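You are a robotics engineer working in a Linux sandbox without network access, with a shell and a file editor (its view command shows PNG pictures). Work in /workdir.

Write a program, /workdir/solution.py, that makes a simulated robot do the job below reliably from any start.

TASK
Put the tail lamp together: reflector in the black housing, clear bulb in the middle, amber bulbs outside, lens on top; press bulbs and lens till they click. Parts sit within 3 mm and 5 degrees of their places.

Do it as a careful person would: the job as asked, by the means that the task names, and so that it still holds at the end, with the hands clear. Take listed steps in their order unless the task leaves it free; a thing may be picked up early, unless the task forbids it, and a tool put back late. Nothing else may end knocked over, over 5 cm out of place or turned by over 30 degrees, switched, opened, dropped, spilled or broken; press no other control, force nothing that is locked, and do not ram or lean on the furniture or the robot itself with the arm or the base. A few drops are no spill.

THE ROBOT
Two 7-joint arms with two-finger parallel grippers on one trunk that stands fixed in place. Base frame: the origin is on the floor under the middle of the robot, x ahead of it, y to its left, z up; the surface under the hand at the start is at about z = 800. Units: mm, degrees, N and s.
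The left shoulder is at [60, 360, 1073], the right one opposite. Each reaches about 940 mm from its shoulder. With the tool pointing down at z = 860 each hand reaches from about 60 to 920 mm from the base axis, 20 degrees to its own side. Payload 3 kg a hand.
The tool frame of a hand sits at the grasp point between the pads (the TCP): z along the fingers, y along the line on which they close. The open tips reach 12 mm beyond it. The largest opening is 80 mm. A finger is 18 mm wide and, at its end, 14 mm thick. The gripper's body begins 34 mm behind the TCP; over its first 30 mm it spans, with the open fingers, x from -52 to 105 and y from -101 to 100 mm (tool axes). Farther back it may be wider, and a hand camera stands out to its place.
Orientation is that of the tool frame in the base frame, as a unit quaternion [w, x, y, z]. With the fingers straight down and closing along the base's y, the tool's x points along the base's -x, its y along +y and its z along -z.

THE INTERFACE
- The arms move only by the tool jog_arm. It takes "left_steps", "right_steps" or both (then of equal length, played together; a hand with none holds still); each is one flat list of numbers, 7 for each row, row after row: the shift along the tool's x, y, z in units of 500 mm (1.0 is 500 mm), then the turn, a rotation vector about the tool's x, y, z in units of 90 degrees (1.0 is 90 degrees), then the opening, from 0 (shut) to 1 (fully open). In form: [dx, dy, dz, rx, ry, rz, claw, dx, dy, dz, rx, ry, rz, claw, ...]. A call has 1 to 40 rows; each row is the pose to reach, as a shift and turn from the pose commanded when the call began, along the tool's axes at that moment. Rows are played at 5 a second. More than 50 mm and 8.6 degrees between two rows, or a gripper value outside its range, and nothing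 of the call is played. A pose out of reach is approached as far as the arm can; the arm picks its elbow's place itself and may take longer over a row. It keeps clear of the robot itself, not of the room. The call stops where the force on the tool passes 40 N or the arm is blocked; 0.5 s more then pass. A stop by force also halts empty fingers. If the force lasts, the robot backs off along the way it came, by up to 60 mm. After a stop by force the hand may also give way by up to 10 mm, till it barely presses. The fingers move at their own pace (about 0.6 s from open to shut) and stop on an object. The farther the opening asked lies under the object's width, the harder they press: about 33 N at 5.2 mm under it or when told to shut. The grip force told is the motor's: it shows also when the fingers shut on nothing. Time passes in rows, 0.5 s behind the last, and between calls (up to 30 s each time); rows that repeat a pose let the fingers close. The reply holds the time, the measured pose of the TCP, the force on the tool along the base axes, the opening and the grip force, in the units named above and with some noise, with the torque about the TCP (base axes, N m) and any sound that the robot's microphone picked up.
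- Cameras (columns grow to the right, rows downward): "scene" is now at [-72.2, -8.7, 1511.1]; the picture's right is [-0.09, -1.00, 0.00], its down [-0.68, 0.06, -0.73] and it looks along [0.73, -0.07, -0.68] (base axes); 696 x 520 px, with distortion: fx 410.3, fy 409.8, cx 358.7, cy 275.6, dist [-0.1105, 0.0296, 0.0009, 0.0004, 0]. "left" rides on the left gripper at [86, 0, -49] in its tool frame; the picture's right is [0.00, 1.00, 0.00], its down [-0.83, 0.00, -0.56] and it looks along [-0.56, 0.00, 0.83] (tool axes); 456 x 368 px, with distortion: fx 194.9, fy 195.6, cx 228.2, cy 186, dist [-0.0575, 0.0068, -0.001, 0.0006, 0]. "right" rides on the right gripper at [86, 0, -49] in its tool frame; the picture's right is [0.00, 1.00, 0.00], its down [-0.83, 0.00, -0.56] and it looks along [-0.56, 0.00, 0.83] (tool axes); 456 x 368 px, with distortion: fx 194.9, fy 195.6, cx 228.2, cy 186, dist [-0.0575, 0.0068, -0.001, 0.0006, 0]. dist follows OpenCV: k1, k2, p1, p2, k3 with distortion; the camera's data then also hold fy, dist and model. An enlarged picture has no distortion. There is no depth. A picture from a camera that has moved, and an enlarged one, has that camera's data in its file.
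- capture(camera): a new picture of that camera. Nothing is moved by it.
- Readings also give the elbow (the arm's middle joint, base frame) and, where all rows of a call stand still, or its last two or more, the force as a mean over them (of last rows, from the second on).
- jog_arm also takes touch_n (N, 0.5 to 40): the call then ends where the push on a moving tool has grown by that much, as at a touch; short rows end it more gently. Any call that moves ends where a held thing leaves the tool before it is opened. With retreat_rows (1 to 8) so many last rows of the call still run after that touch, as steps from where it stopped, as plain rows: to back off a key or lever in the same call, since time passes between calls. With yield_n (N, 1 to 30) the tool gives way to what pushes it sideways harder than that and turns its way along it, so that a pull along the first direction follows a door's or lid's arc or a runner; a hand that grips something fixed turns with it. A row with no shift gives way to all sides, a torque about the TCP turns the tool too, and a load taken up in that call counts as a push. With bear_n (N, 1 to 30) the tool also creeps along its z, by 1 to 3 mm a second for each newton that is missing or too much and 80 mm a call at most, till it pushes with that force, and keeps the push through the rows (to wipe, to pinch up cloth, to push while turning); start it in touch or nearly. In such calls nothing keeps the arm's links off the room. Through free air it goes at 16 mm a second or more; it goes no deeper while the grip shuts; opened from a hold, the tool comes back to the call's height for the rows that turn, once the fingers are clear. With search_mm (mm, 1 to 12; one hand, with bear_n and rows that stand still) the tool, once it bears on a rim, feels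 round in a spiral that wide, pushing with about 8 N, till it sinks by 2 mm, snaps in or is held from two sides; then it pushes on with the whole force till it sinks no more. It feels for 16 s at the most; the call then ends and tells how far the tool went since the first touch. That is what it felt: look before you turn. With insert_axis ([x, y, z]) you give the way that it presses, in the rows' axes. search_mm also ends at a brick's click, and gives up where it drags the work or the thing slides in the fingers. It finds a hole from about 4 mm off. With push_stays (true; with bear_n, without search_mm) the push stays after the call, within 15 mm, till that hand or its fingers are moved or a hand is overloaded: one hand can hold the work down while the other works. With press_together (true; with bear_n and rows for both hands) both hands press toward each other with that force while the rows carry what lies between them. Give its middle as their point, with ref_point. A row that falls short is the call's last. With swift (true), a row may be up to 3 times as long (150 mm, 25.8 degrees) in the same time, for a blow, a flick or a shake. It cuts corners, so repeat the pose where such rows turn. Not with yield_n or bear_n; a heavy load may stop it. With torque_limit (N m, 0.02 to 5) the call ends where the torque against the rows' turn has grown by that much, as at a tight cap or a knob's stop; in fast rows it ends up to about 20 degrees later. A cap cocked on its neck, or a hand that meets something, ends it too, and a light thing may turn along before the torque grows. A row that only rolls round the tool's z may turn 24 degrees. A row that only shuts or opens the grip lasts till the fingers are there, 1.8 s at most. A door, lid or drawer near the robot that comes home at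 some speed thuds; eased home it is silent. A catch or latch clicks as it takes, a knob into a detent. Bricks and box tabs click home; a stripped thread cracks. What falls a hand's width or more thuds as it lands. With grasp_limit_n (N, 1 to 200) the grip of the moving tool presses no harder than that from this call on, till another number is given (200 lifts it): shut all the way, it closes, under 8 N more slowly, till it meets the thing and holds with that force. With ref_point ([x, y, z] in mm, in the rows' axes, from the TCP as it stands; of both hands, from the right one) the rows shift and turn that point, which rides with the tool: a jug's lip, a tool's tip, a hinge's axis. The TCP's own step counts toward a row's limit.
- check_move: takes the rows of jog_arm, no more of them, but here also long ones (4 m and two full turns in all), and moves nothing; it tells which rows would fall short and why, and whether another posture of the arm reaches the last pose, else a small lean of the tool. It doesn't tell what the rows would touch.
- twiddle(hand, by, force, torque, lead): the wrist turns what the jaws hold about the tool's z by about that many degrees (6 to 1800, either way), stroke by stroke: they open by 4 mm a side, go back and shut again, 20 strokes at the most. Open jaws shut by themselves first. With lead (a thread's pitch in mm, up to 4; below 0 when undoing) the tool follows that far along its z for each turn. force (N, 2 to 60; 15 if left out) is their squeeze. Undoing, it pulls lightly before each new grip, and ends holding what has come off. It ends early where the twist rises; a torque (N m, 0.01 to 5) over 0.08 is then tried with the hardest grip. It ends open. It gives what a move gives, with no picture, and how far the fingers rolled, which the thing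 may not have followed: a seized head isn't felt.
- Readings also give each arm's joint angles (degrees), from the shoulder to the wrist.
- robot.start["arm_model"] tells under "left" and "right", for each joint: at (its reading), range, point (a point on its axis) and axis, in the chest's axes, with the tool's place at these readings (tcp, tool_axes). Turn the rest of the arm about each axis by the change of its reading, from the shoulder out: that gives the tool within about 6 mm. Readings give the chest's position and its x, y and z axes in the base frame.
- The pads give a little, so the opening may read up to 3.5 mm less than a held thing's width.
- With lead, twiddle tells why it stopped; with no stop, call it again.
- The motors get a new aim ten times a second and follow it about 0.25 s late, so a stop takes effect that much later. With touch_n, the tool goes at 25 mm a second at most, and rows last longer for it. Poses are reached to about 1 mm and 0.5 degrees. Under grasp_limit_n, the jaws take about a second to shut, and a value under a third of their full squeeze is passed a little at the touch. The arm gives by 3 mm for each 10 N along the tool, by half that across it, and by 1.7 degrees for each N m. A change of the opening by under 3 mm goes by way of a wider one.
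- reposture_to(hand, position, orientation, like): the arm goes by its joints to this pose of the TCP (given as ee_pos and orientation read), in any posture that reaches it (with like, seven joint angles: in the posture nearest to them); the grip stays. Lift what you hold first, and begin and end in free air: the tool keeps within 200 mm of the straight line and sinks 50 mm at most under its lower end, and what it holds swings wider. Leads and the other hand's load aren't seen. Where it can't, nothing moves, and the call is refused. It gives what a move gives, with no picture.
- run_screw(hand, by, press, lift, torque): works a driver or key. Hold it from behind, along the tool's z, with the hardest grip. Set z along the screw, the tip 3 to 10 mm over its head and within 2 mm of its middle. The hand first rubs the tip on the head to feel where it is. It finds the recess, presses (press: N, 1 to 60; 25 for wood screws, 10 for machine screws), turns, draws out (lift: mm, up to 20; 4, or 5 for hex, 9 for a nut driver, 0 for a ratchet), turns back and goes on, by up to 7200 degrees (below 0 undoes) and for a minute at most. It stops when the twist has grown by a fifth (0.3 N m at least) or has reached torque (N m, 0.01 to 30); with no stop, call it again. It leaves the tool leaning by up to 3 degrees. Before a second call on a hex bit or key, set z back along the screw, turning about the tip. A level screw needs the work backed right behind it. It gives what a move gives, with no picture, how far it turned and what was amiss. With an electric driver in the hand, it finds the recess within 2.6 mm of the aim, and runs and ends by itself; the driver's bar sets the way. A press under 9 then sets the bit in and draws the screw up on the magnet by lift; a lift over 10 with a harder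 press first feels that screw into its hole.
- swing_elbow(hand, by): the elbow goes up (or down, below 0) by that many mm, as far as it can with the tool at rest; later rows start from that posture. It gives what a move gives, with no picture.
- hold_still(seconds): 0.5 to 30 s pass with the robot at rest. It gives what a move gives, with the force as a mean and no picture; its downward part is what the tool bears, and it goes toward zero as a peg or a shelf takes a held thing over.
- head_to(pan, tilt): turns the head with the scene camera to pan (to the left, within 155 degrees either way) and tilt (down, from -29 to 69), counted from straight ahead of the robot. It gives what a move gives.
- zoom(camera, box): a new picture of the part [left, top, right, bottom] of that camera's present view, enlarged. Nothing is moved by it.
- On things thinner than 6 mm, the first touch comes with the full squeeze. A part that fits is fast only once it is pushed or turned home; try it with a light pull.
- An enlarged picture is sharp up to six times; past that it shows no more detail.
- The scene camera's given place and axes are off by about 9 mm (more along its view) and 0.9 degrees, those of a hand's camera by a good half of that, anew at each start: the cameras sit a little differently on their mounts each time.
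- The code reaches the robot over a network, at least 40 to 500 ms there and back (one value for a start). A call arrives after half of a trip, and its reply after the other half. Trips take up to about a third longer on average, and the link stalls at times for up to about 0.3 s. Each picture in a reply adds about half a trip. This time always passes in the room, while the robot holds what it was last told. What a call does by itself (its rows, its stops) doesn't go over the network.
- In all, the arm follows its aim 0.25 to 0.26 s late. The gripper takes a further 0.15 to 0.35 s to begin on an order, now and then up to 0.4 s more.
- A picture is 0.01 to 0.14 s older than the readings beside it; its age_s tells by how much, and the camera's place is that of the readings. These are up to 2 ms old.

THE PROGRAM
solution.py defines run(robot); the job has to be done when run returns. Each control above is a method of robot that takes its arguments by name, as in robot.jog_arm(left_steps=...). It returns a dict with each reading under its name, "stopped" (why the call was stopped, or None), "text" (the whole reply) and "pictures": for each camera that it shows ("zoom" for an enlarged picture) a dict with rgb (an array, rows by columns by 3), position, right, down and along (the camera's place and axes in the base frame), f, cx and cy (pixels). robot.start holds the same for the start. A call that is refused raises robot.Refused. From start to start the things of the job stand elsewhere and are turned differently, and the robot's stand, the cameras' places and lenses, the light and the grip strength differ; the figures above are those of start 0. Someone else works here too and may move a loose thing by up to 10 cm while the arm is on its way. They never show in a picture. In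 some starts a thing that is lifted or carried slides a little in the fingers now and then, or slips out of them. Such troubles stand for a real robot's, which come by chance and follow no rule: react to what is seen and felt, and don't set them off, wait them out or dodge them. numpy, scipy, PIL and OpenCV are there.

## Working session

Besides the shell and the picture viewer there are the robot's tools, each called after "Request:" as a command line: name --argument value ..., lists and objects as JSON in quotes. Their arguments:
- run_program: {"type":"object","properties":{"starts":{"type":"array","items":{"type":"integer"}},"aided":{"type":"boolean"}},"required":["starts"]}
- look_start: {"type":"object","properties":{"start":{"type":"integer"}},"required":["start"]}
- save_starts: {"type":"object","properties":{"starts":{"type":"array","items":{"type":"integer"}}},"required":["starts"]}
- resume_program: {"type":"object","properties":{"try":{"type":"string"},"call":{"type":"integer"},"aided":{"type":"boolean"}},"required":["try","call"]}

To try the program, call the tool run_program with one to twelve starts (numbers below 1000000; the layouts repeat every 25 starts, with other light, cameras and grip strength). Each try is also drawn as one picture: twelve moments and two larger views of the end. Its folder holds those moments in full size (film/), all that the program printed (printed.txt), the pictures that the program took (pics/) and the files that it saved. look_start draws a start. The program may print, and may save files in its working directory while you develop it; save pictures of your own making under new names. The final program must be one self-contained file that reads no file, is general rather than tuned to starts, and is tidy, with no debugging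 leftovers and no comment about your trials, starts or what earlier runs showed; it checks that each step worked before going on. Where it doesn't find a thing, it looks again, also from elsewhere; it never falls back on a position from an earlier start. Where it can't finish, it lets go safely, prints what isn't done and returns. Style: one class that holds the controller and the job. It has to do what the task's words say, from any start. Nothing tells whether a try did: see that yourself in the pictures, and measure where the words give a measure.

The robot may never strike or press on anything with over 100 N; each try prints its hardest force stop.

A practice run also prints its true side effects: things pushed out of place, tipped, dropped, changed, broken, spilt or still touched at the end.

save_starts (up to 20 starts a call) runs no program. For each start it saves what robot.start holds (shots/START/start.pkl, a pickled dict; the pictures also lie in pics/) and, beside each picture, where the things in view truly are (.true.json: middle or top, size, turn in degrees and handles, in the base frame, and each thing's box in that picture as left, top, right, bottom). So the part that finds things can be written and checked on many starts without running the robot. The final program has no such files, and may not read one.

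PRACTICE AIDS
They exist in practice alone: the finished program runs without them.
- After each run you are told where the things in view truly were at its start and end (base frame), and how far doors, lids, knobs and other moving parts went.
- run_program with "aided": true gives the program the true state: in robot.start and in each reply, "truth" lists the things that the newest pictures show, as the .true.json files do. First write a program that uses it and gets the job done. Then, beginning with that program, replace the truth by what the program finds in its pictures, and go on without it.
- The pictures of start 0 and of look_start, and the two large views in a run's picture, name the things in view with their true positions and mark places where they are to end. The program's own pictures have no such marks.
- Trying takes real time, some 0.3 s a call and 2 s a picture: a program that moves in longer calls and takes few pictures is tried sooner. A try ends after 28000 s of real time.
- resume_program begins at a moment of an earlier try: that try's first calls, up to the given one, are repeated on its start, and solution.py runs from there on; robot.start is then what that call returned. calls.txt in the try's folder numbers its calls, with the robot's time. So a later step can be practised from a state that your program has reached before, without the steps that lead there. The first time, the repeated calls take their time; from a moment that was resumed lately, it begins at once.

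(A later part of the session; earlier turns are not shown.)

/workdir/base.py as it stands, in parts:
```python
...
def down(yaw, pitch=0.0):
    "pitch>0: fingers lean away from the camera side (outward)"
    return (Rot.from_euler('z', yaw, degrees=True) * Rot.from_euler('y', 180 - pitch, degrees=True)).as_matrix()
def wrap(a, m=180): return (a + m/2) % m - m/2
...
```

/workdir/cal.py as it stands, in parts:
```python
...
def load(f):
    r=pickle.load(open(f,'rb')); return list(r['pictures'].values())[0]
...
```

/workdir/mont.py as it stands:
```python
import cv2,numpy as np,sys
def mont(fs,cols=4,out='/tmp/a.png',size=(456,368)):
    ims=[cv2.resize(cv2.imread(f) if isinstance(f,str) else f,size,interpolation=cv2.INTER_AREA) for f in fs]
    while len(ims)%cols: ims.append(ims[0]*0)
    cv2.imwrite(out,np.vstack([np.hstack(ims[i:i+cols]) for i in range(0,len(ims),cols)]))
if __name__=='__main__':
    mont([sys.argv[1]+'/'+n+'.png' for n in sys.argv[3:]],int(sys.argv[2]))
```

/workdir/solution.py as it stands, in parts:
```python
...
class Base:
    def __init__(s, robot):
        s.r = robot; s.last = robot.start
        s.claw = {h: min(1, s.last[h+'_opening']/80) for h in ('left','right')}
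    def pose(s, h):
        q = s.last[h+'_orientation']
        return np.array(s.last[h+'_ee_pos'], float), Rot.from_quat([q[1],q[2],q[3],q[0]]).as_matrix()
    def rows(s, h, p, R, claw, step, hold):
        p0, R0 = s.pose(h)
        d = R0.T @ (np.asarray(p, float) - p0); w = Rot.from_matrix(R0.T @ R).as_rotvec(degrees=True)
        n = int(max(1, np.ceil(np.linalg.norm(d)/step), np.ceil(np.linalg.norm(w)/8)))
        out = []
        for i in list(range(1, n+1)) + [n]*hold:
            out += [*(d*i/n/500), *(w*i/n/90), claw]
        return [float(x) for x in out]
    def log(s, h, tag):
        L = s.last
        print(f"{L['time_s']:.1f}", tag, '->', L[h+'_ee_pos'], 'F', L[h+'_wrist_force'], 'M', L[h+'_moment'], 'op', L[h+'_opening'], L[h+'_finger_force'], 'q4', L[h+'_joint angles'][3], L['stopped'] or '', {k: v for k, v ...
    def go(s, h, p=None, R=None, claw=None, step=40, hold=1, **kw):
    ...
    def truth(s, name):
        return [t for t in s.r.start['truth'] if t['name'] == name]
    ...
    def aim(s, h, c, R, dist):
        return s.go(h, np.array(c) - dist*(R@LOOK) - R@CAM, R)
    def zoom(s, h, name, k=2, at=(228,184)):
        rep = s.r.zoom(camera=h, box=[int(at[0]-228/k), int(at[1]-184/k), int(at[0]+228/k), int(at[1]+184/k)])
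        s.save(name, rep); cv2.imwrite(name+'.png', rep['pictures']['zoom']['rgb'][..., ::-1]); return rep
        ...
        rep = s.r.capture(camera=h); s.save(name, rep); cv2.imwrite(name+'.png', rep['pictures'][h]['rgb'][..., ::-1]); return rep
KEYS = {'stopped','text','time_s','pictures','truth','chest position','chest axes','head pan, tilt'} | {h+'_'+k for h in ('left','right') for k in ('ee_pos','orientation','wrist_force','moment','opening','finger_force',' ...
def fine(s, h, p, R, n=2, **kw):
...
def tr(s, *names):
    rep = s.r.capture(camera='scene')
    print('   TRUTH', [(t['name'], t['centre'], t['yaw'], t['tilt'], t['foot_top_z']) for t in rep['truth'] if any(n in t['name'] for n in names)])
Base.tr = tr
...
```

View /tmp/a.png

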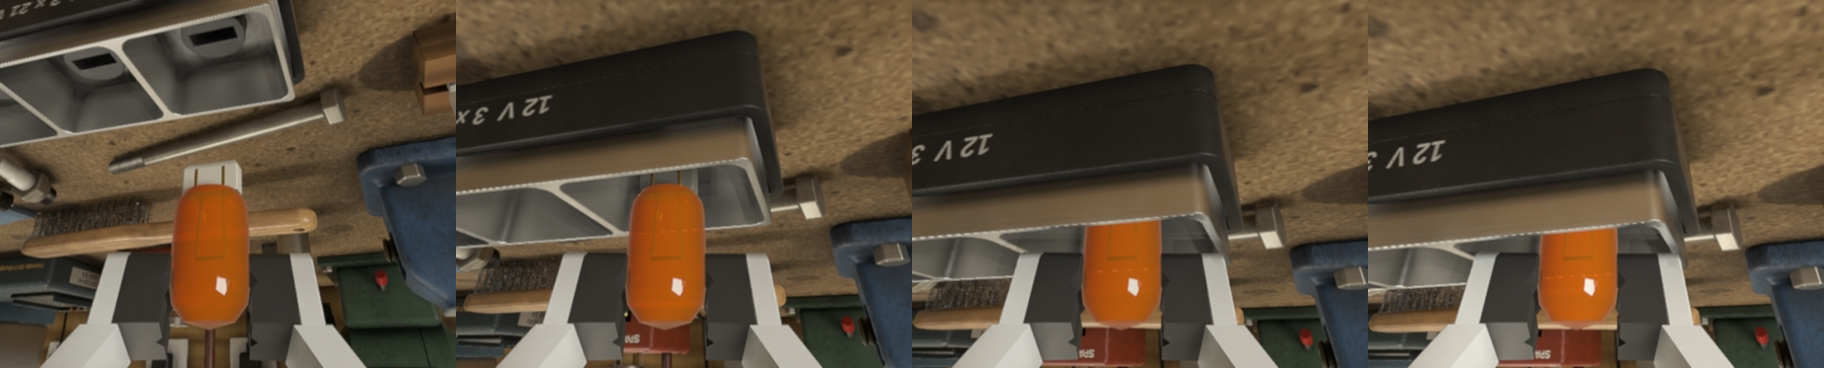

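Request:
resume_program --try "runs/011_start0" --call 68 --aided true

```text
start 0: the program ran to its end; ended at 113 s after 41 calls; force stops 0; side effects: none; picture: runs/012_start0/film.png
truly, at the start (base frame, mm): tail lamp housing middle [746.0, -118.0, 812.0], turned -94.0 degrees; lamp reflector middle [610.0, -29.0, 813.0], turned -155.0 degrees; amber bulb middle [812.0, 66.0, 830.0], turned -88.0 degrees; clear bulb middle [813.0, 22.0, 830.0], turned -88.0 degrees; amber bulb middle [810.0, 110.0, 830.0], turned -88.0 degrees; tail lamp lens middle [612.0, -200.0, 815.0], turned -112.0 degrees; bulb block middle [812.0, 66.0, 809.0], turned -88.0 degrees; used spark plug middle [840.0, -251.0, 810.0], turned -102.0 degrees; new spark plug middle [840.0, -303.0, 810.0], turned -82.0 degrees; long engine bolt middle [839.0, -110.0, 808.0], turned -80.0 degrees
truly, at the end (base frame, mm): tail lamp housing middle [744.0, -119.0, 812.0], turned -93.0 degrees; lamp reflector middle [744.0, -119.0, 821.0], turned -93.0 degrees; amber bulb middle [747.0, -69.0, 830.0], turned -95.0 degrees; clear bulb middle [813.0, 22.0, 830.0], turned -88.0 degrees; amber bulb middle [810.0, 110.0, 830.0], turned -88.0 degrees; tail lamp lens middle [744.0, -119.0, 840.0], turned -93.0 degrees; long engine bolt middle [839.0, -110.0, 808.0], turned -80.0 degrees; used spark plug middle [840.0, -251.0, 810.0], turned -102.0 degrees; bulb block middle [811.0, 66.0, 809.0], turned -88.0 degrees; new spark plug middle [840.0, -303.0, 810.0], turned -82.0 degrees; wire brush middle [930.0, -200.0, 820.0], turned -87.0 degrees; drive boss middle [1020.0, -100.0, 837.0], turned -90.0 degrees; blue rag middle [866.0, -392.0, 803.0], its own corners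 [[794.0, -336.0, 803.0], [814.0, -464.0, 803.0], [940.0, -448.0, 805.0], [921.0, -320.0, 804.0]], 100% lying open; vice jaw middle [950.0, 144.0, 868.0], slid to 36.0 (shut 0.0, open 60.0); vice handle middle [950.0, 153.0, 852.0], turned to 3240.0 degrees (shut 0.0, open 5400.0); battery pack latch middle [844.0, -500.0, 831.0], turned to -0.0 degrees (shut 0.0, open 14.0)
truly, parts that move: vice jaw slides from 0 (shut) to 60 (open) mm: 36 at the start, 36 to 36 on the way, 36 at the end; vice handle turns from 0 (shut) to 5400 (open) degrees: 3240 at the start, 3240 to 3240 on the way, 3240 at the end; battery pack latch turns from 0 (shut) to 14 (open) degrees: -0 at the start, -0 to -0 on the way, -0 at the end; spark plug tester button slides from 0 (shut) to 3 (open) mm: -0 at the start, -0 to -0 on the way, -0 at the end
3] op 57.5 19.4 q4 81.5  
97.5 r [ 746. -120.  863.] e=0.32  -> [746.3, -119.3, 862.6] F [0.7, -0.2, 0.2] M [0.01, -0.01, -0.01] op 57.5 19.9 q4 81.0  
   TRUTH [('tail lamp housing', [746.0, -120.0, 812.0], -93.0, 0, [800.0, 824.0]), ('tail lamp lens', [746.0, -120.0, 852.0], -93.0, 0, [835.0, 868.0])]
99.2 r rel (0, 0, -3)  -> [745.1, -119.2, 858.8] F [0.2, 0.7, -0.3] M [-0.01, -0.01, -0.04] op 57.5 19.8 q4 81.5  {'left_mean force': [-0.14, 0.16, 0.07], 'right_mean force': [0.63, 0.02, -0.09]}
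   TRUTH [('tail lamp housing', [746.0, -120.0, 812.0], -93.0, 0, [800.0, 824.0]), ('tail lamp lens', [745.0, -120.0, 848.0], -93.0, 0, [832.0, 864.0])]
100.9 r rel (0, 0, -3)  -> [744.0, -118.3, 856.3] F [0.1, 0.0, -0.8] M [0.01, -0.02, -0.01] op 57.5 20.0 q4 81.6  {'left_mean force': [0.03, -0.21, -0.33], 'right_mean force': [-0.19, 0.04, -0.7]}
   TRUTH [('tail lamp housing', [745.0, -120.0, 812.0], -93.0, 0, [800.0, 824.0]), ('tail lamp lens', [744.0, -119.0, 845.0], -93.0, 0, [829.0, 861.0])]
102.6 r rel (0, 0, -3)  -> [745.2, -118.3, 853.2] F [-0.8, -0.4, -0.6] M [-0.01, 0.0, 0.02] op 57.5 19.5 q4 81.2  {'left_mean force': [0.21, -0.06, 0.1], 'right_mean force': [-0.18, -0.46, -0.81]}
   TRUTH [('tail lamp housing', [745.0, -119.0, 812.0], -93.0, 0, [800.0, 824.0]), ('tail lamp lens', [745.0, -119.0, 842.0], -93.0, 0, [826.0, 858.0])]
104.2 r rel (0, 0, -3)  -> [744.1, -118.8, 851.5] F [1.5, -0.4, 3.6] M [0.0, 0.02, 0.0] op 57.5 19.9 q4 82.0  {'left_mean force': [0.01, 0.14, -0.05], 'right_mean force': [0.14, 0.15, 3.3]}
   TRUTH [('tail lamp housing', [744.0, -119.0, 812.0], -93.0, 0, [800.0, 824.0]), ('tail lamp lens', [744.0, -119.0, 841.0], -93.0, 0, [825.0, 856.0])]
105.9 r rel (0, 0, -3)  -> [744.6, -118.3, 850.6] F [0.6, -0.2, 5.5] M [-0.02, 0.07, -0.03] op 57.5 20.7 q4 81.7  {'left_mean force': [0.0, -0.04, 0.22], 'right_mean force': [-0.25, -0.91, 6.3], 'heard': 'snap'}
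   TRUTH [('tail lamp housing', [744.0, -119.0, 812.0], -93.0, 0, [800.0, 824.0]), ('tail lamp lens', [744.0, -119.0, 840.0], -93.0, 0, [824.0, 855.0])]
107.9 r rel (0, 0, 0)  -> [744.5, -118.3, 850.5] F [-0.2, -0.4, 0.5] M [-0.02, -0.01, 0.02] op 79.9 0.1 q4 81.8  {'left_mean force': [-0.13, 0.17, 0.09], 'right_mean force': [-0.06, 0.19, 0.46]}
109.2 r rel (0, 0, 60)  -> [745.6, -119.1, 905.5] F [-0.5, 0.9, -0.2] M [0.02, -0.01, -0.04] op 79.9 0.2 q4 81.2  
112.4 r [ 681.6 -115.5  909.2] e=0.18  -> [681.2, -113.7, 910.6] F [-0.2, -1.0, 0.4] M [0.0, 0.01, 0.01] op 79.9 0.0 q4 116.4
```

```bash
cd /workdir; head -12 runs/012_start0/printed.txt | cut -c1-330; python3 mont.py runs/012_start0 4 a b u1 u2 c d e f
```

```text
63.5 l rel (0, 0, 3)  -> [746.1, -68.8, 848.2] F [-1.0, 0.4, 4.5] M [0.12, 0.0, 0.02] op 19.0 12.9 q4 73.7  {'heard': 'pop'}
65.0 l rel (0, 0, 0)  -> [745.9, -68.8, 848.6] F [0.1, 0.5, 0.5] M [0.0, -0.02, 0.01] op 31.5 0.0 q4 73.7  {'left_mean force': [0.09, -0.32, 0.48], 'right_mean force': [0.09, 0.04, -0.14]}
66.4 l rel (0, 0, 60)  -> [745.7, -67.0, 906.0] F [0.2, 0.0, 0.2] M [-0.01, 0.01, -0.01] op 31.5 0.1 q4 75.2  
   TRUTH [('tail lamp housing', [746.0, -120.0, 812.0], -93.0, 0, [800.0, 824.0]), ('lamp reflector', [747.0, -119.0, 821.0], -93.0, 0, [808.0, 834.0]), ('amber bulb', [749.0, -70.0, 830.0], -95.0, 0, [809.0, 850.0]), ('amber bulb', [810.0, 110.0, 830.0], -88.0, 0, [810.0, 851.0])]
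69.9 l [ 450.  330. 1000.] e=0.16  -> [449.9, 329.5, 999.4] F [-0.1, 0.2, 0.4] M [0.05, 0.01, -0.02] op 31.5 0.0 q4 153.0  
72.4 r [ 612. -200.  900.] e=0.23  -> [611.4, -199.9, 898.1] F [-0.4, 0.1, 1.3] M [0.0, -0.02, -0.01] op 80.0 0.0 q4 121.9  
73.8 r [ 612. -200.  825.] e=0.12  -> [614.2, -200.9, 823.9] F [-0.2, -1.0, -0.1] M [0.02, 0.03, -0.03] op 80.0 0.1 q4 121.4  
74.8 r [ 612. -200.  825.] e=0.21  -> [612.0, -199.5, 826.4] F [-0.9, 0.0, -0.1] M [0.02, 0.0, -0.01] op 80.0 0.0 q4 121.8  
76.8 r rel (0, 0, 0) {'grasp_limit_n': 20} -> [611.9, -199.3, 826.3] F [0.8, 0.1, -0.2] M [-0.06, 0.0, 0.05] op 57.5 19.3 q4 121.9  {'left_mean force': [0.0, 0.17, -0.2], 'right_mean force': [0.05, 0.03, 0.09]}
78.2 r rel (0, 0, 60)  -> [610.3, -199.1, 889.9] F [-0.1, 0.1, 0.0] M [0.01, -0.03, 0.01] op 57.5 20.4 q4 122.4  
   TRUTH [('tail lamp lens', [610.0, -200.0, 879.0], -112.0, 0, [863.0, 895.0])]
80.7 r [ 560.  -60. 1050.] e=0.48  -> [561.0, -61.7, 1049.2] F [-0.2, -0.5, -0.1] M [0.0, 0.0, 0.03] op 57.5 19.2 q4 126.9  
```

View /tmp/a.png

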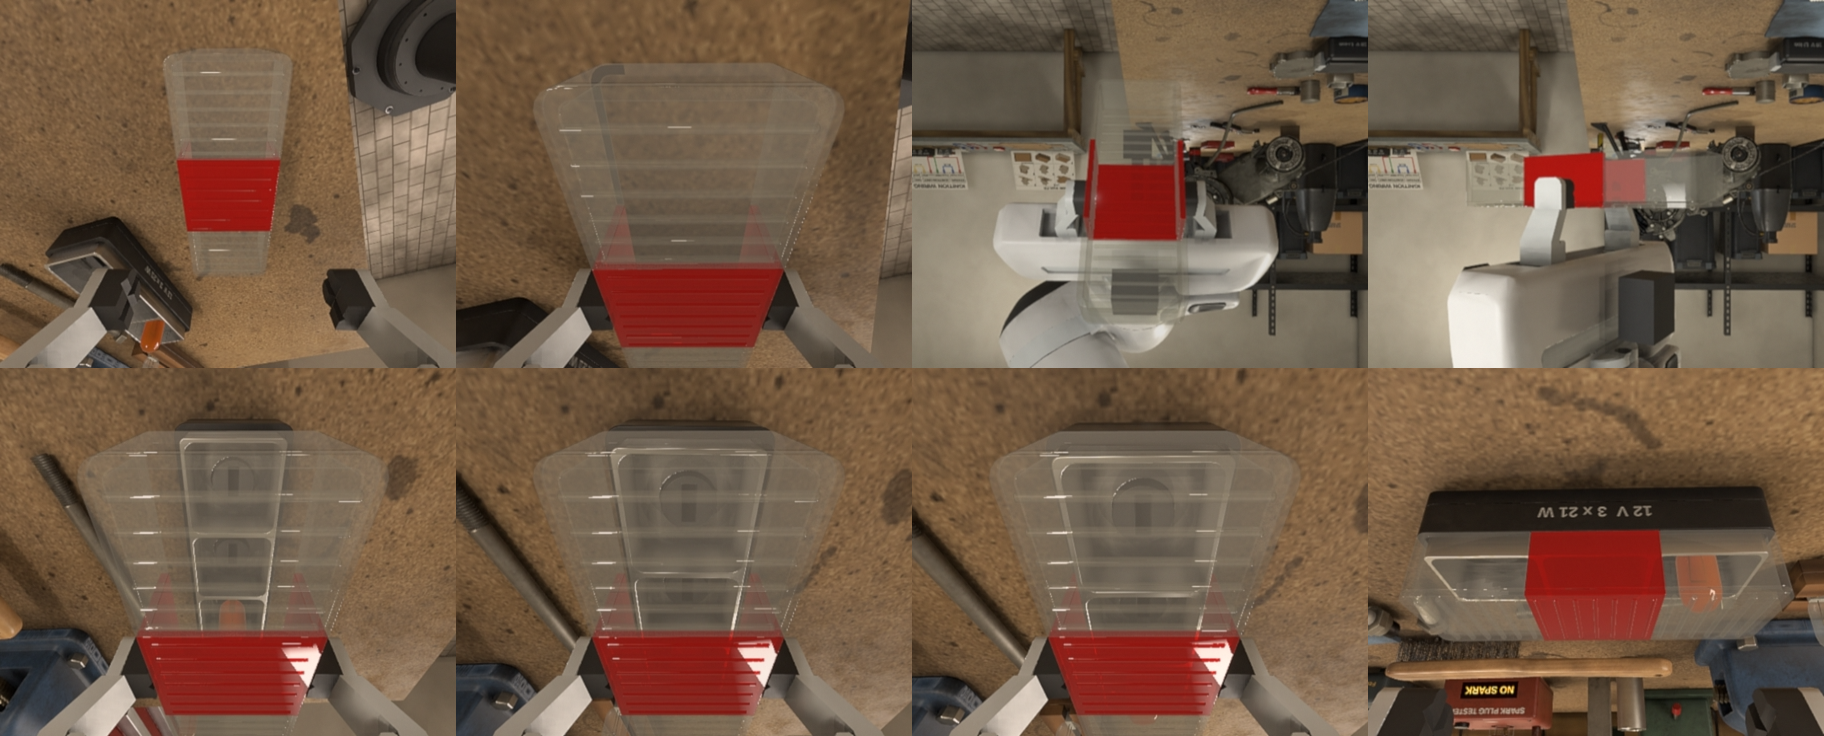

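```bash
cd /workdir; cat > reach.py <<'E'
import json,numpy as np,itertools
from base import down,wrap
SH={'l':np.array([60,360,1073.]),'r':np.array([60,-360,1073.])}
def wd(h,p,R):
    v=SH[h]-(p-207*R[:,2]); a=v@R[:,2]; rho=np.sqrt(v@v-a*a); return np.hypot(rho-88,a)
def layout(s):
    th={}
    for t in json.load(open(f'shots/{s}/pics/000_scene.true.json'))['things']: th.setdefault(t['name'],[]).append(t)
    return th
if __name__=='__main__':
  for s in range(25):
    th=layout(s); H=th['tail lamp housing'][0]; hy=H['yaw']; ax=np.array([np.cos(np.radians(hy)),np.sin(np.radians(hy)),0])
    if ax[1]<0: ax=-ax
    S=[np.array(H['centre'])+k*50*ax for k in (1,0,-1)]
    out=[]
    for pitch in (0,10,20,25):
        def best(b,sk):
            r=[]
            for h in 'lr':
                for off in range(-45,46,5):
                    y0=wrap(b['yaw']+90)+off; y1=y0+wrap(hy-b['yaw'])
                    r.append((max(wd(h,np.r_[b['centre'][:2],z],down(y0,pitch)) for z in (850,900)) if 0 else max(wd(h,np.r_[b['centre'][:2],870],down(y0,pitch)),wd(h,np.r_[sk[:2],870],down(y1,pitch))),h,off))
            return min(r)
        A=th['amber bulb']; c=best(th['clear bulb'][0],S[1])
        a=min([best(A[i],S[0]),best(A[1-i],S[2])] for i in (0,1) ) if 0 else min(([best(A[i],S[0]),best(A[1-i],S[2])] for i in (0,1)),key=max)
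        out.append(' '.join(f'{int(x[0])}{x[1]}' for x in [c]+a))
    print(s,' | '.join(out),'|| H',int(wd('r',np.r_[H['centre'][:2],860],down(0))))
E
python3 reach.py
```

```text
0 748l 723l 774l | 713l 689l 740l | 683l 659l 710l | 670l 646l 697l || H 639
1 645r 674r 704r | 610r 640r 670r | 580r 610r 640r | 568r 597r 627r || H 561
2 746r 742l 768r | 711r 708l 734r | 681r 678l 704r | 668r 665l 691r || H 634
3 736l 713l 748l | 702l 678l 714l | 672l 649l 684l | 659l 636l 671l || H 666
4 761r 739l 766r | 726r 705l 731r | 696r 675l 701r | 683r 662l 689r || H 662
5 681r 701r 723r | 646r 666r 689r | 616r 636r 659r | 604r 624r 646r || H 614
6 713r 737l 746r | 679r 704l 712r | 649r 676l 682r | 636r 664l 669r || H 654
7 741l 702l 758r | 706l 667l 724r | 677l 638l 694r | 664l 625l 681r || H 616
8 697r 683r 677r | 662r 649r 643r | 632r 619r 613r | 620r 606r 600r || H 651
9 747r 752l 784r | 713r 717l 750r | 683r 688l 721r | 671r 675l 708r || H 690
10 632r 654r 678r | 598r 620r 644r | 568r 590r 614r | 555r 577r 601r || H 626
11 695l 664l 729l | 661l 629l 694l | 631l 599l 664l | 618l 587l 651l || H 637
12 675r 699r 726r | 640r 665r 691r | 610r 635r 662r | 598r 622r 649r || H 615
13 750r 750l 757r | 715r 715l 722r | 685r 685l 692r | 672r 672l 679r || H 646
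14 765r 753l 774r | 731r 719l 739r | 701r 689l 709r | 688r 676l 696r || H 676
15 684r 706r 730r | 650r 672r 696r | 620r 642r 666r | 607r 629r 653r || H 640
16 717l 691l 745l | 683l 656l 711l | 653l 626l 681l | 640l 614l 668l || H 641
17 671r 678r 689r | 636r 644r 655r | 607r 614r 625r | 594r 601r 612r || H 590
18 666r 690r 716r | 631r 655r 681r | 601r 625r 651r | 589r 613r 639r || H 611
19 698r 730l 730r | 664r 695l 695r | 634r 665l 666r | 621r 653l 653r || H 651
20 608r 634r 662r | 573r 600r 627r | 544r 570r 597r | 531r 557r 585r || H 598
21 741r 708l 762r | 706r 674l 728r | 676r 644l 698r | 664r 631l 685r || H 592
22 643r 675r 709r | 608r 640r 674r | 579r 610r 645r | 566r 598r 632r || H 598
23 716l 686l 748l | 682l 652l 714l | 652l 622l 684l | 639l 609l 671l || H 697
24 611r 649l 639r | 576r 615l 605r | 547r 585l 575r | 534r 573l 562r || H 556
```

```bash
cd /workdir; mkdir -p src; cat > src/aided.py <<'E'
import pickle
import cv2
import numpy as np
from scipy.optimize import least_squares
from scipy.spatial.transform import Rotation

HANDS = ("left", "right")
SIDE = {"left": 1, "right": -1}
UP = np.array([0.0, 0.0, 1.0])

def spin(deg): return Rotation.from_euler("z", deg, degrees=True).as_matrix()
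def tool_axes(yaw, pitch): return Rotation.from_euler("yz", [180 - pitch, yaw], degrees=True).as_matrix()
def wrap(a, period=180): return (a + period / 2) % period - period / 2

class Failed(Exception): pass

class Job:
    def __init__(self, robot):
        self.robot = robot; self.now = robot.start; self.table = 800.0
        self.aim = {}; self.claw = {}; self.sounds = []; self.mount = {}; self.n = 0; self.busy = None
        self.truth = {}
        self.note(robot.start)
        for h in HANDS:
            self.claw[h] = min(1.0, self.now[h + "_opening"] / 80)
            self.aim[h] = dict(yaw=0.0); self.resync(h)
        self.shoulder = {h: np.array(robot.start["chest position"]) + robot.start["arm_model"][h]["point"][0] for h in HANDS}

    def note(self, rep):
        T = [t for t in rep.get('truth', []) if any(k in t['name'] for k in ('lamp', 'bulb'))]
        for n in {t['name'] for t in T}:
            new = [t for t in T if t['name'] == n]
            if n == 'amber bulb' and len(new) == 1 and n in self.truth:
                old = self.truth[n]
                new = new + [max(old, key=lambda t: np.linalg.norm(np.subtract(t['centre'], new[0]['centre'])))]
            self.truth[n] = new

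    def pose(self, h):
        w, x, y, z = self.now[h + "_orientation"]
        return np.array(self.now[h + "_ee_pos"], float), Rotation.from_quat([x, y, z, w]).as_matrix()

    def resync(self, h):
        p, R = self.pose(h)
        yaw = np.degrees(np.arctan2(-R[0, 1], R[1, 1])); old = self.aim[h]["yaw"]
        yaw = old + wrap(yaw - old, 360)
        pitch = np.degrees(np.arctan2(R[:, 2] @ spin(yaw)[:, 0], -R[2, 2]))
        self.aim[h] = dict(p=p, R=R, yaw=yaw, pitch=pitch)

    def jog(self, h, rows, **opt):
        self.now = self.robot.jog_arm(**{h + "_steps": [float(v) for r in rows for v in r]}, **opt)
        L = self.now
        if L.get("heard"): self.sounds.append(L["heard"])
        short = any("out of reach" in k for k in L)
        print(f"{L['time_s']:.1f} {h[0]}", opt or '', L[h+'_ee_pos'], 'F', L[h+'_wrist_force'], 'op', L[h+'_opening'], L[h+'_finger_force'], 'q4,7', L[h+'_joint angles'][3], L[h+'_joint angles'][6], (L['stopped'] or '')[:110], L.get('heard', ''), [v for k, v in L.items() if 'out of reach' in k] or '')
        return not L["stopped"] and not short

    def move(self, h, p=None, yaw=None, pitch=None, step=40.0, **opt):
        a = self.aim[h]
        start = np.r_[a["p"], a["yaw"], a["pitch"]]
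        goal = np.r_[a["p"] if p is None else p, a["yaw"] if yaw is None else yaw, a["pitch"] if pitch is None else pitch]
        d = goal - start
        n = int(np.ceil(max(1, np.linalg.norm(d[:3]) / step, np.hypot(d[3], d[4]) / 7.5)))
        for first in range(0, n, 22):
            a = self.aim[h]; rows = []
            for i in range(first + 1, min(n, first + 22) + 1):
                q = start + d * i / n; R = tool_axes(q[3], q[4])
                rows.append([*(a["R"].T @ (q[:3] - a["p"]) / 500), *(Rotation.from_matrix(a["R"].T @ R).as_rotvec(degrees=True) / 90), self.claw[h]])
            ok = self.jog(h, rows + rows[-1:], **opt)
            self.aim[h] = dict(p=q[:3], R=R, yaw=q[3], pitch=q[4])
            if not ok:
                if "touch_n" in opt and abs(d[3:]).max() < 1:
                    u = d[:3] / max(np.linalg.norm(d[:3]), 1e-6)
                    self.aim[h]["p"] = start[:3] + u * ((self.pose(h)[0] - start[:3]) @ u)
                else:
                    self.aim[h]["yaw"] = (a["yaw"] + q[3]) / 2; self.resync(h)
                return False
        return True

    def settle(self, h, p, yaw=None, pitch=None, **opt):
        if not self.move(h, p, yaw, pitch, **opt): return False
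        for _ in range(3):
            err = p - self.pose(h)[0]
            if np.linalg.norm(err[:2]) < 0.45 and abs(err[2]) < 0.8: break
            self.aim[h]["p"] = self.aim[h]["p"] - 0.6 * err
            if not self.move(h, p, **opt): return False
        return True

    def jaws(self, h, width, **opt):
        self.claw[h] = min(1.0, width / 80)
        self.jog(h, [[0] * 6 + [self.claw[h]]], **opt)
        return self.now[h + "_opening"]

    def travel(self, h, p, yaw, pitch, height):
        a = self.aim[h]
        if a["p"][2] < height - 1: self.move(h, np.r_[a["p"][:2], height])
        ok = self.move(h, np.r_[p[:2], max(height, p[2])], yaw, pitch)
        return ok and (p[2] >= height or self.move(h, p))

    def park(self, h):
        self.travel(h, np.array([380, 400 * SIDE[h], 1090.0]), 0, 0, 930)

    def use(self, h, spot):
        if self.busy not in (None, h): self.park(self.busy)
        self.busy = h
        if h not in self.mount: self.calibrate(h, spot)

    def stretch(self, h, p, yaw, pitch):
        z = tool_axes(yaw, pitch)[:, 2]; v = self.shoulder[h] - (p - 207 * z)
        azimuth = np.degrees(np.arctan2(*(p - 207 * z - self.shoulder[h])[1::-1]))
        if not -200 < SIDE[h] * (yaw - azimuth) < 110: return 1e3
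        return np.hypot(np.sqrt(v @ v - (v @ z) ** 2) - 88, v @ z)

    def picture(self, h, point, radius, tag):
        if h == 'scene':
            P = self.scene; c, R = P['position'], np.column_stack([P['right'], P['down'], P['along']])
        else:
            P = self.robot.start['pictures'][h]
            p, T = self.pose(h); c = p + T @ [86, 0, -49]; R = T @ np.array([[0, 1, 0], [-.827, 0, -.562], [-.562, 0, .827]]).T
        q = (point - c) @ R; H, W = P['rgb'].shape[:2]
        u = P['f'] * q[:2] / q[2] + [P['cx'], P['cy']]
        k = np.clip(P['f'] * radius / q[2] / (H / 2), 1 / 5, 1)
        half = np.array([W, H]) * k / 2; u = np.clip(u, half, [W, H] - half)
        rep = self.robot.zoom(camera=h, box=[int(v) for v in np.r_[u - half, u + half]])
        self.note(rep); self.n += 1
        view = dict(rep['pictures']['zoom'], camera=h)
        pickle.dump(dict(view=view, truth=rep.get('truth'), tag=tag, hand=h, tool=self.pose(h) if h != 'scene' else None, aim=self.aim.get(h), opening=self.now.get(h + '_opening'), held=getattr(self, 'held', None)), open(f'v{self.n:02d}_{tag}.pkl', 'wb'))
        return view

    def look_from(self, h, point, yaw, pitch, dist):
        R = tool_axes(yaw, pitch)
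        return self.travel(h, point - R @ (np.array([86, 0, -49]) + dist * np.array([-.562, 0, .827])), yaw, pitch, 900)

    def calibrate(self, h, spot):
        s = self.shoulder[h]; v = spot[:2] - s[:2]; az = np.degrees(np.arctan2(v[1], v[0]))
        c = np.r_[s[:2] + v * min(1, 700 / np.linalg.norm(v)), self.table]
        for turn, pitch, dist in ((0, 10, 240), (55, -10, 220), (110, 0, 230), (175, -30, 210)):
            self.look_from(h, c, az - SIDE[h] * turn, pitch, dist)
            self.picture(h, c, 140, 'cal')
        self.mount[h] = np.zeros(6)

    def true(self, name, near=None):
        T = self.truth[name]
        t = T[0] if near is None else min(T, key=lambda t: np.linalg.norm(np.array(t['centre'][:2]) - near[:2]))
        print('   T', name, t['centre'], t['yaw'], t['tilt'], t['foot_top_z'])
        if t['tilt'] > 25: raise Failed('tipped ' + name)
        return np.array([*t['centre'][:2], t['centre'][2] - t['size'][2] / 2]), t['yaw']

    def plan(self, src, syaw, dst, dyaw, height, box):
        best = []
        for h in HANDS:
            for off in ((0,) if box else range(-40, 41, 5)):
                for pitch in ((0, 10, -10, -20) if box else (-15, -20, -25, -30, -35)):
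                    if box: y0s = [syaw + 180 * k for k in range(-2, 3)]; y1s = [dyaw + 180 * k for k in range(-2, 3)]
                    else: y0s = [wrap(syaw + 90) + off - 180 * SIDE[h]]; y1s = [y0s[0] + wrap(dyaw - syaw)]
                    for y0 in y0s:
                        for y1 in y1s:
                            s = max(self.stretch(h, p + UP * z, y, pitch) for p, y in ((src, y0), (dst, y1)) for z in (height, height + 60))
                            cost = 2 * max(0, s - 680) + abs(pitch) + 0.2 * abs(off) + 0.05 * abs(y1 - y0) + 8 * (h != self.busy) + box * 0.05 * abs(y1 + 90 * SIDE[h])
                            best.append((cost, s, h, y0, y1, pitch))
        print('plan', min(best))
        return min(best)[2:]

    def transfer(self, name, near, offset):
        box = 'bulb' not in name
        width = {'lamp reflector': 49, 'tail lamp lens': 58}.get(name, 20)
        seat = {'lamp reflector': 11.5, 'tail lamp lens': 24}.get(name, 12.3)
        entry = {'lamp reflector': 24, 'tail lamp lens': 34}.get(name, 17)
        def target():
            c, y = self.true('tail lamp housing'); y = wrap(y - 90) + 90
            return c + spin(y) @ [offset, 0, 0], y
        src, syaw = self.true(name, near); dst, dyaw = target()
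        h, y0, y1, pitch = self.plan(src, syaw, dst, dyaw, 30, box)
        self.use(h, src); self.held = None
        self.jaws(h, width + (16 if box else 10))
        for rise in (70, 30, 0, 0, 0):
            R = tool_axes(y0, pitch)
            if box: tcp = src + UP * 26
            else: tcp = src + UP * (23 + 9 * abs(np.sin(np.radians(pitch)))) - 12 * R[:, 2]
            if rise == 70: self.travel(h, tcp + UP * rise, y0, pitch, 900)
            elif rise: self.move(h, tcp + UP * rise, y0, pitch)
            else: self.settle(h, tcp, y0, pitch, step=10, touch_n=5)
            self.picture(h, src + UP * 20, 110 if box else (75 if rise else 40), f'{name.split()[-1] if box else name[:5]}_at{rise}')
            new, nyaw = self.true(name, src)
            if np.linalg.norm(new - src) > 4:
                print('MOVED', name, rise, src, new); self.move(h, self.aim[h]['p'] * [1, 1, 0] + UP * 910)
                return self.transfer(name, new, offset)
            y0 += wrap(nyaw - syaw); src, syaw = new, nyaw
            if not rise: break
        self.jaws(h, 0, grasp_limit_n=20 if box else 15)
        p = self.pose(h)[0]
        rel = spin(-y0) @ (src - p); rel[1] = 0; twist = 0 if box else wrap(syaw - y0)
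        self.held = dict(rel=rel, lean=pitch, twist=twist)
        tag = name.split()[-1] if box else name[:5]
        self.picture(h, src + UP * 20, 110 if box else 30, f'{tag}_grip')
        high = self.table + 64 - rel[2]
        def inhand(t):
            q = self.pose(h)[0]; y = self.aim[h]['yaw']
            self.picture(h, q + spin(y) @ rel + UP * 20, 110 if box else 30, f'{tag}_{t}')
            c, yy = self.true(name, q); d = spin(-y) @ (c - q) - rel
            print('   INHAND', tag, t, d.round(1), round(wrap(yy - y - twist), 1), self.now[h + '_opening'])
            if self.now[h + '_opening'] < width - 5: raise Failed('lost ' + name)
            return d, wrap(yy - y - twist)
        self.move(h, np.r_[p[:2], high], step=15)
        inhand('lift')
        for k in range(3):
            y1 = y1 + wrap(dyaw - twist - y1)
            over = np.r_[(dst - spin(y1) @ rel)[:2], high]
            aside = spin(y1)[:, 1] * -np.sign(spin(y1)[0, 1]) * 85 if box else spin(y1)[:, 0] * 15
            self.move(h, over + aside + UP * (20 if box else 0), y1, pitch, step=25)
            self.picture(h, dst + UP * 20, 110 if box else 80, f'housing_with_{tag}')
            old = dst; dst, dyaw = target()
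            if np.linalg.norm(old - dst) < 5: break
            print('MOVED housing', old, dst)
        y1 = y1 + wrap(dyaw - twist - y1)
        self.move(h, np.r_[(dst - spin(y1) @ rel)[:2], high], y1, step=25)
        d, t = inhand('over')
        if np.linalg.norm(d) > 1.8 or abs(t) > 2.5: rel = rel + d; twist += t; print('SLID', d, t)
        y1 = y1 + wrap(dyaw - twist - y1)
        base = np.r_[dst[:2], self.table] - spin(y1) @ rel
        self.settle(h, base + UP * (entry + 3), y1, step=10, touch_n=4)
        self.picture(h, dst + UP * 30, 110 if box else 50, f'{tag}_entry')
        self.true(name, dst); self.true('tail lamp housing')
        self.move(h, base + UP * seat, step=1.5, touch_n=4)
        depth = self.pose(h)[0][2] - base[2]
        print('   depth', round(depth, 1), 'seat', seat)
        if depth > seat + 2.5:
            self.picture(h, dst + UP * 30, 110 if box else 50, f'{tag}_blocked'); self.true(name, dst); self.true('tail lamp housing')
            raise Failed('blocked ' + name)
        if 'lens' in name: self.press(h)
        self.jaws(h, width + (16 if box else 8))
        self.held = None
        self.move(h, self.aim[h]['p'] + UP * (60 if box else 25), step=15)
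        self.picture(h, dst + UP * 30, 110 if box else 50, f'{tag}_placed')
        self.true(name, dst)
        if not box:
            dst, dyaw = target()
            self.jaws(h, 0)
            z = tool_axes(y1, pitch)[:, 2]
            touch = dst + UP * 40 - 22 * z
            self.settle(h, touch + UP * 5)
            self.move(h, touch - UP * 4, step=1.5, touch_n=3)
            print('   touch', (self.pose(h)[0] - touch).round(1))
            self.press(h)
            self.move(h, self.aim[h]['p'] + UP * 50, step=15)
            self.picture(h, dst + UP * 30, 80, f'{tag}_pressed'); self.true(name, dst)

    def press(self, h):
        n = len(self.sounds)
        for _ in range(8):
            self.move(h, self.aim[h]['p'] - UP * 1.5, step=0.75)
            if len(self.sounds) > n or self.now[h + '_wrist_force'][2] > 22: break
        if len(self.sounds) == n: print('NO SNAP')

    def run(self):
        for h in HANDS: self.park(h)
        self.robot.head_to(pan=-6, tilt=42)
        self.scene = self.robot.capture(camera='scene')['pictures']['scene']
        self.picture('scene', np.array([680, -90, 800.]), 300, 'scene')
        c = self.true('tail lamp housing')[0]
        self.use('right', c)
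        self.transfer('lamp reflector', None, 0)
        self.transfer('clear bulb', None, 0)
        A = sorted([np.array(t['centre']) for t in self.truth['amber bulb']], key=lambda p: p[1])
        self.transfer('amber bulb', A[0], -50)
        self.transfer('amber bulb', A[1], 50)
        self.transfer('tail lamp lens', None, 0)
        self.park(self.busy)
        print('SOUNDS', self.sounds)

def run(robot):
    j = Job(robot)
    try: j.run()
    except Failed as e:
        print('FAILED', e, j.sounds)
        j.jaws(j.busy, 80); j.park(j.busy); j.picture('scene', np.array([680, -90, 800.]), 300, 'end')
        print({k: [(t['centre'], t['yaw'], t['tilt']) for t in v] for k, v in j.truth.items()})
E
cp src/aided.py solution.py
```

```text
(no output)
```

Request:
run_program --starts '[9]' --aided true

```text
start 9: the program ran to its end; ended at 296 s after 212 calls; force stops 0; side effects: none; picture: runs/013_start9/film.png
truly, at the start (base frame, mm): tail lamp housing middle [793.0, -98.0, 812.0], turned -92.0 degrees; lamp reflector middle [676.0, -59.0, 813.0], turned -122.0 degrees; amber bulb middle [799.0, 103.0, 830.0], turned -116.0 degrees; clear bulb middle [780.0, 63.0, 830.0], turned -116.0 degrees; amber bulb middle [819.0, 142.0, 830.0], turned -116.0 degrees; tail lamp lens middle [685.0, -241.0, 815.0], turned 112.0 degrees; bulb block middle [799.0, 103.0, 809.0], turned -116.0 degrees
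truly, at the end (base frame, mm): tail lamp housing middle [796.0, -98.0, 812.0], turned -93.0 degrees; lamp reflector middle [797.0, -98.0, 821.0], turned -93.0 degrees; amber bulb middle [794.0, -148.0, 829.0], turned -93.0 degrees; clear bulb middle [796.0, -98.0, 829.0], turned -92.0 degrees; amber bulb middle [799.0, -48.0, 829.0], turned -92.0 degrees; tail lamp lens middle [796.0, -98.0, 840.0], turned 87.0 degrees
truly, parts that move: battery pack latch turns from 0 (shut) to 14 (open) degrees: -0 at the start, -0 to -0 on the way, -0 at the end; vice jaw slides from 0 (shut) to 60 (open) mm: 36 at the start, 36 to 36 on the way, 36 at the end; contact arm of the spark plug tester turns from 0 (shut) to 108 (open) degrees: 108 at the start, 108 to 108 on the way, 108 at the end; vice handle turns from 0 (shut) to 5400 (open) degrees: 3240 at the start, 3240 to 3240 on the way, 3240 at the end
 0.1 q4,7 105.6 -107.0   
   T tail lamp lens [685.0, -241.0, 815.0] 112.0 0 [800.0, 831.0]
260.3 r  [685.3, -241.7, 855.0] F [-0.3, 0.0, -0.3] op 73.6 0.1 q4,7 105.5 -107.1   
   T tail lamp lens [685.0, -241.0, 815.0] 112.0 0 [800.0, 831.0]
263.1 r {'touch_n': 5} [684.3, -242.3, 825.1] F [0.5, 0.1, 0.9] op 73.6 0.2 q4,7 105.5 -107.3   
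264.3 r {'touch_n': 5} [684.4, -241.5, 825.1] F [0.3, -0.4, 0.0] op 73.6 0.0 q4,7 105.4 -107.2   
265.5 r {'touch_n': 5} [685.3, -241.6, 825.0] F [-0.1, -0.3, 0.4] op 73.6 0.1 q4,7 105.2 -107.2   
266.7 r {'touch_n': 5} [685.3, -240.7, 825.9] F [-1.4, 0.0, -0.9] op 73.6 0.0 q4,7 105.2 -107.1   
   T tail lamp lens [685.0, -241.0, 815.0] 112.0 0 [800.0, 831.0]
269.5 r {'grasp_limit_n': 20} [685.3, -240.7, 825.7] F [0.8, -0.2, 0.2] op 57.6 17.7 q4,7 105.2 -107.2   
271.9 r  [686.4, -241.1, 890.9] F [0.1, 0.2, -0.8] op 57.6 17.8 q4,7 105.1 -106.6   
   T tail lamp lens [687.0, -242.0, 880.0] 112.0 0 [865.0, 896.0]
   INHAND lens lift [-0.9 -0.2 -0.2] 0.0 57.6
274.7 r  [710.8, -92.7, 911.0] F [-0.1, 1.4, 0.0] op 57.6 17.6 q4,7 92.9 -69.6   
   T tail lamp housing [796.0, -98.0, 812.0] -93.0 0 [800.0, 824.0]
276.8 r  [797.3, -97.8, 889.7] F [0.0, -0.2, 0.2] op 57.6 18.1 q4,7 63.4 -70.5   
   T tail lamp lens [797.0, -98.0, 880.0] 87.0 0 [863.0, 896.0]
   INHAND lens over [-0.   0.3  1. ] 0.0 57.6
279.3 r {'touch_n': 4} [796.4, -97.4, 863.3] F [0.4, -0.4, -0.3] op 57.6 17.3 q4,7 64.0 -70.7   
280.5 r {'touch_n': 4} [795.4, -97.3, 862.1] F [0.5, 0.4, -0.6] op 57.6 17.7 q4,7 64.4 -70.7   
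281.7 r {'touch_n': 4} [795.2, -98.4, 863.1] F [0.7, 0.5, -0.1] op 57.6 17.3 q4,7 64.6 -70.8   
282.9 r {'touch_n': 4} [796.5, -97.6, 863.2] F [-0.6, -0.9, -0.1] op 57.6 17.1 q4,7 64.0 -70.7   
   T tail lamp lens [796.0, -98.0, 853.0] 87.0 0 [837.0, 869.0]
   T tail lamp housing [796.0, -98.0, 812.0] -93.0 0 [800.0, 824.0]
286.0 r {'touch_n': 4} [796.2, -97.4, 850.9] F [1.5, -0.8, 1.2] op 57.6 17.0 q4,7 64.0 -70.8   
   depth 24.7 seat 24
287.4 r  [796.3, -97.4, 850.0] F [0.6, 0.9, 2.7] op 57.6 17.2 q4,7 64.1 -71.0  snap 
288.8 r  [796.3, -97.4, 847.8] F [-0.3, 0.5, 0.0] op 74.0 0.1 q4,7 64.1 -71.0   
290.6 r  [796.2, -98.6, 907.9] F [-0.8, 0.2, 1.0] op 74.0 0.1 q4,7 64.2 -70.4   
   T tail lamp lens [796.0, -98.0, 840.0] 87.0 0 [824.0, 855.0]
292.2 r  [796.6, -98.3, 928.8] F [0.2, -0.2, 0.1] op 74.0 0.0 q4,7 63.4 -70.1   
295.9 r  [382.7, -400.1, 1090.6] F [0.6, -0.4, -0.6] op 74.0 0.0 q4,7 153.4 -5.1   
SOUNDS ['snap', 'snap', 'snap', 'snap']
```

```bash
cd /workdir; cat > views.py <<'E'
import pickle,glob,sys,cv2
from mont import mont
def show(run,pats,cols=6,size=(304,248)):
    ims=[]
    for f in sorted(glob.glob(run+'/v*.pkl')):
        if pats and not any(p in f.split('/')[-1] for p in pats): continue
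        d=pickle.load(open(f,'rb')); im=cv2.resize(d['view']['rgb'][...,::-1].copy(),size,interpolation=cv2.INTER_AREA)
        cv2.putText(im,f.split('/')[-1][1:-4],(3,14),0,.45,(0,255,255),1); ims.append(im)
    mont(ims,cols,size=size)
if __name__=='__main__': show(sys.argv[1],sys.argv[2:])
E
python3 views.py runs/013_start9 v0 v1 v2; grep -E "plan|depth|touch \(|touch \[|INHAND|snap" runs/013_start9/printed.txt | cut -c1-150
python3 - <<'E'
s=open('/workdir/src/aided.py').read()
s=s.replace('class Failed(Exception): pass','''class Failed(Exception): pass
import builtins
LOG = open('log.txt', 'w')
def print(*a):
    builtins.print(*a, file=LOG, flush=True)
    if str(a[0]).split(' ')[0] in ('MOVED', 'SLID', 'FAILED', 'NO', 'SOUNDS'): builtins.print(*a)''')
open('/workdir/src/aided.py','w').write(s)
E
cp src/aided.py solution.py
```

```text
plan (11.6, np.float64(679.4330280210395), 'right', 58.0, 88.0, 10)
plan (11.6, np.float64(679.4330280210395), 'right', 58.0, 88.0, 10)
   INHAND reflector lift [ 0.1 -0.6  0.4] 0.0 48.8
   INHAND reflector over [-0.4  0.   0.7] 0.0 48.8
   depth 11.3 seat 11.5
plan (np.float64(32.89112644677307), np.float64(680.3455632233865), 'right', 184.0, 208.0, -25)
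   INHAND clear lift [-0.  -0.2  1.2] 0.0 19.1
   INHAND clear over [0.  0.1 0.6] -1.0 19.1
   depth 11.8 seat 12.3
105.9 r {'touch_n': 3} [785.9, -102.3, 861.8] F [-0.2, 0.6, -1.1] op 0.1 19.6 q4,7 89.7 -166.7 stopped in row 5 (right hand): the force on the tool ch
   touch [0.1 0.1 1.9]
plan (np.float64(77.27010289285722), np.float64(697.0350514464286), 'right', 189.0, 213.0, -35)
   INHAND amber lift [-0.6  0.   0. ] -1.0 19.0
   INHAND amber over [0.  0.  0.9] 0.0 18.9
   depth 12.4 seat 12.3
157.8 r {'touch_n': 3} [783.3, -155.8, 859.0] F [0.2, -1.0, -0.6] op 0.1 0.1 q4,7 97.8 -170.1 stopped in row 5 (right hand): the force on the tool cha
   touch [ 0.6 -1.   1. ]
plan (39.2, np.float64(679.7586013236628), 'left', -206.0, -182.0, -30)
   INHAND amber lift [ 0.2 -0.2  0.6] 0.0 19.2
   INHAND amber over [0.2 0.  0.8] 0.0 19.2
   depth 12.4 seat 12.3
230.4 l {'touch_n': 3} [786.8, -46.5, 860.4] F [0.0, -0.2, 0.3] op 0.0 0.1 q4,7 68.4 -121.9 stopped in row 6 (left hand): the force on the tool change
   touch [0.  0.1 1.3]
plan (np.float64(22.866836001381124), np.float64(681.7334180006906), 'right', 112.0, 87.0, 10)
   INHAND lens lift [-0.9 -0.2 -0.2] 0.0 57.6
   INHAND lens over [-0.   0.3  1. ] 0.0 57.6
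   depth 24.7 seat 24
287.4 r  [796.3, -97.4, 850.0] F [0.6, 0.9, 2.7] op 57.6 17.2 q4,7 64.1 -71.0  snap 
SOUNDS ['snap', 'snap', 'snap', 'snap']
```

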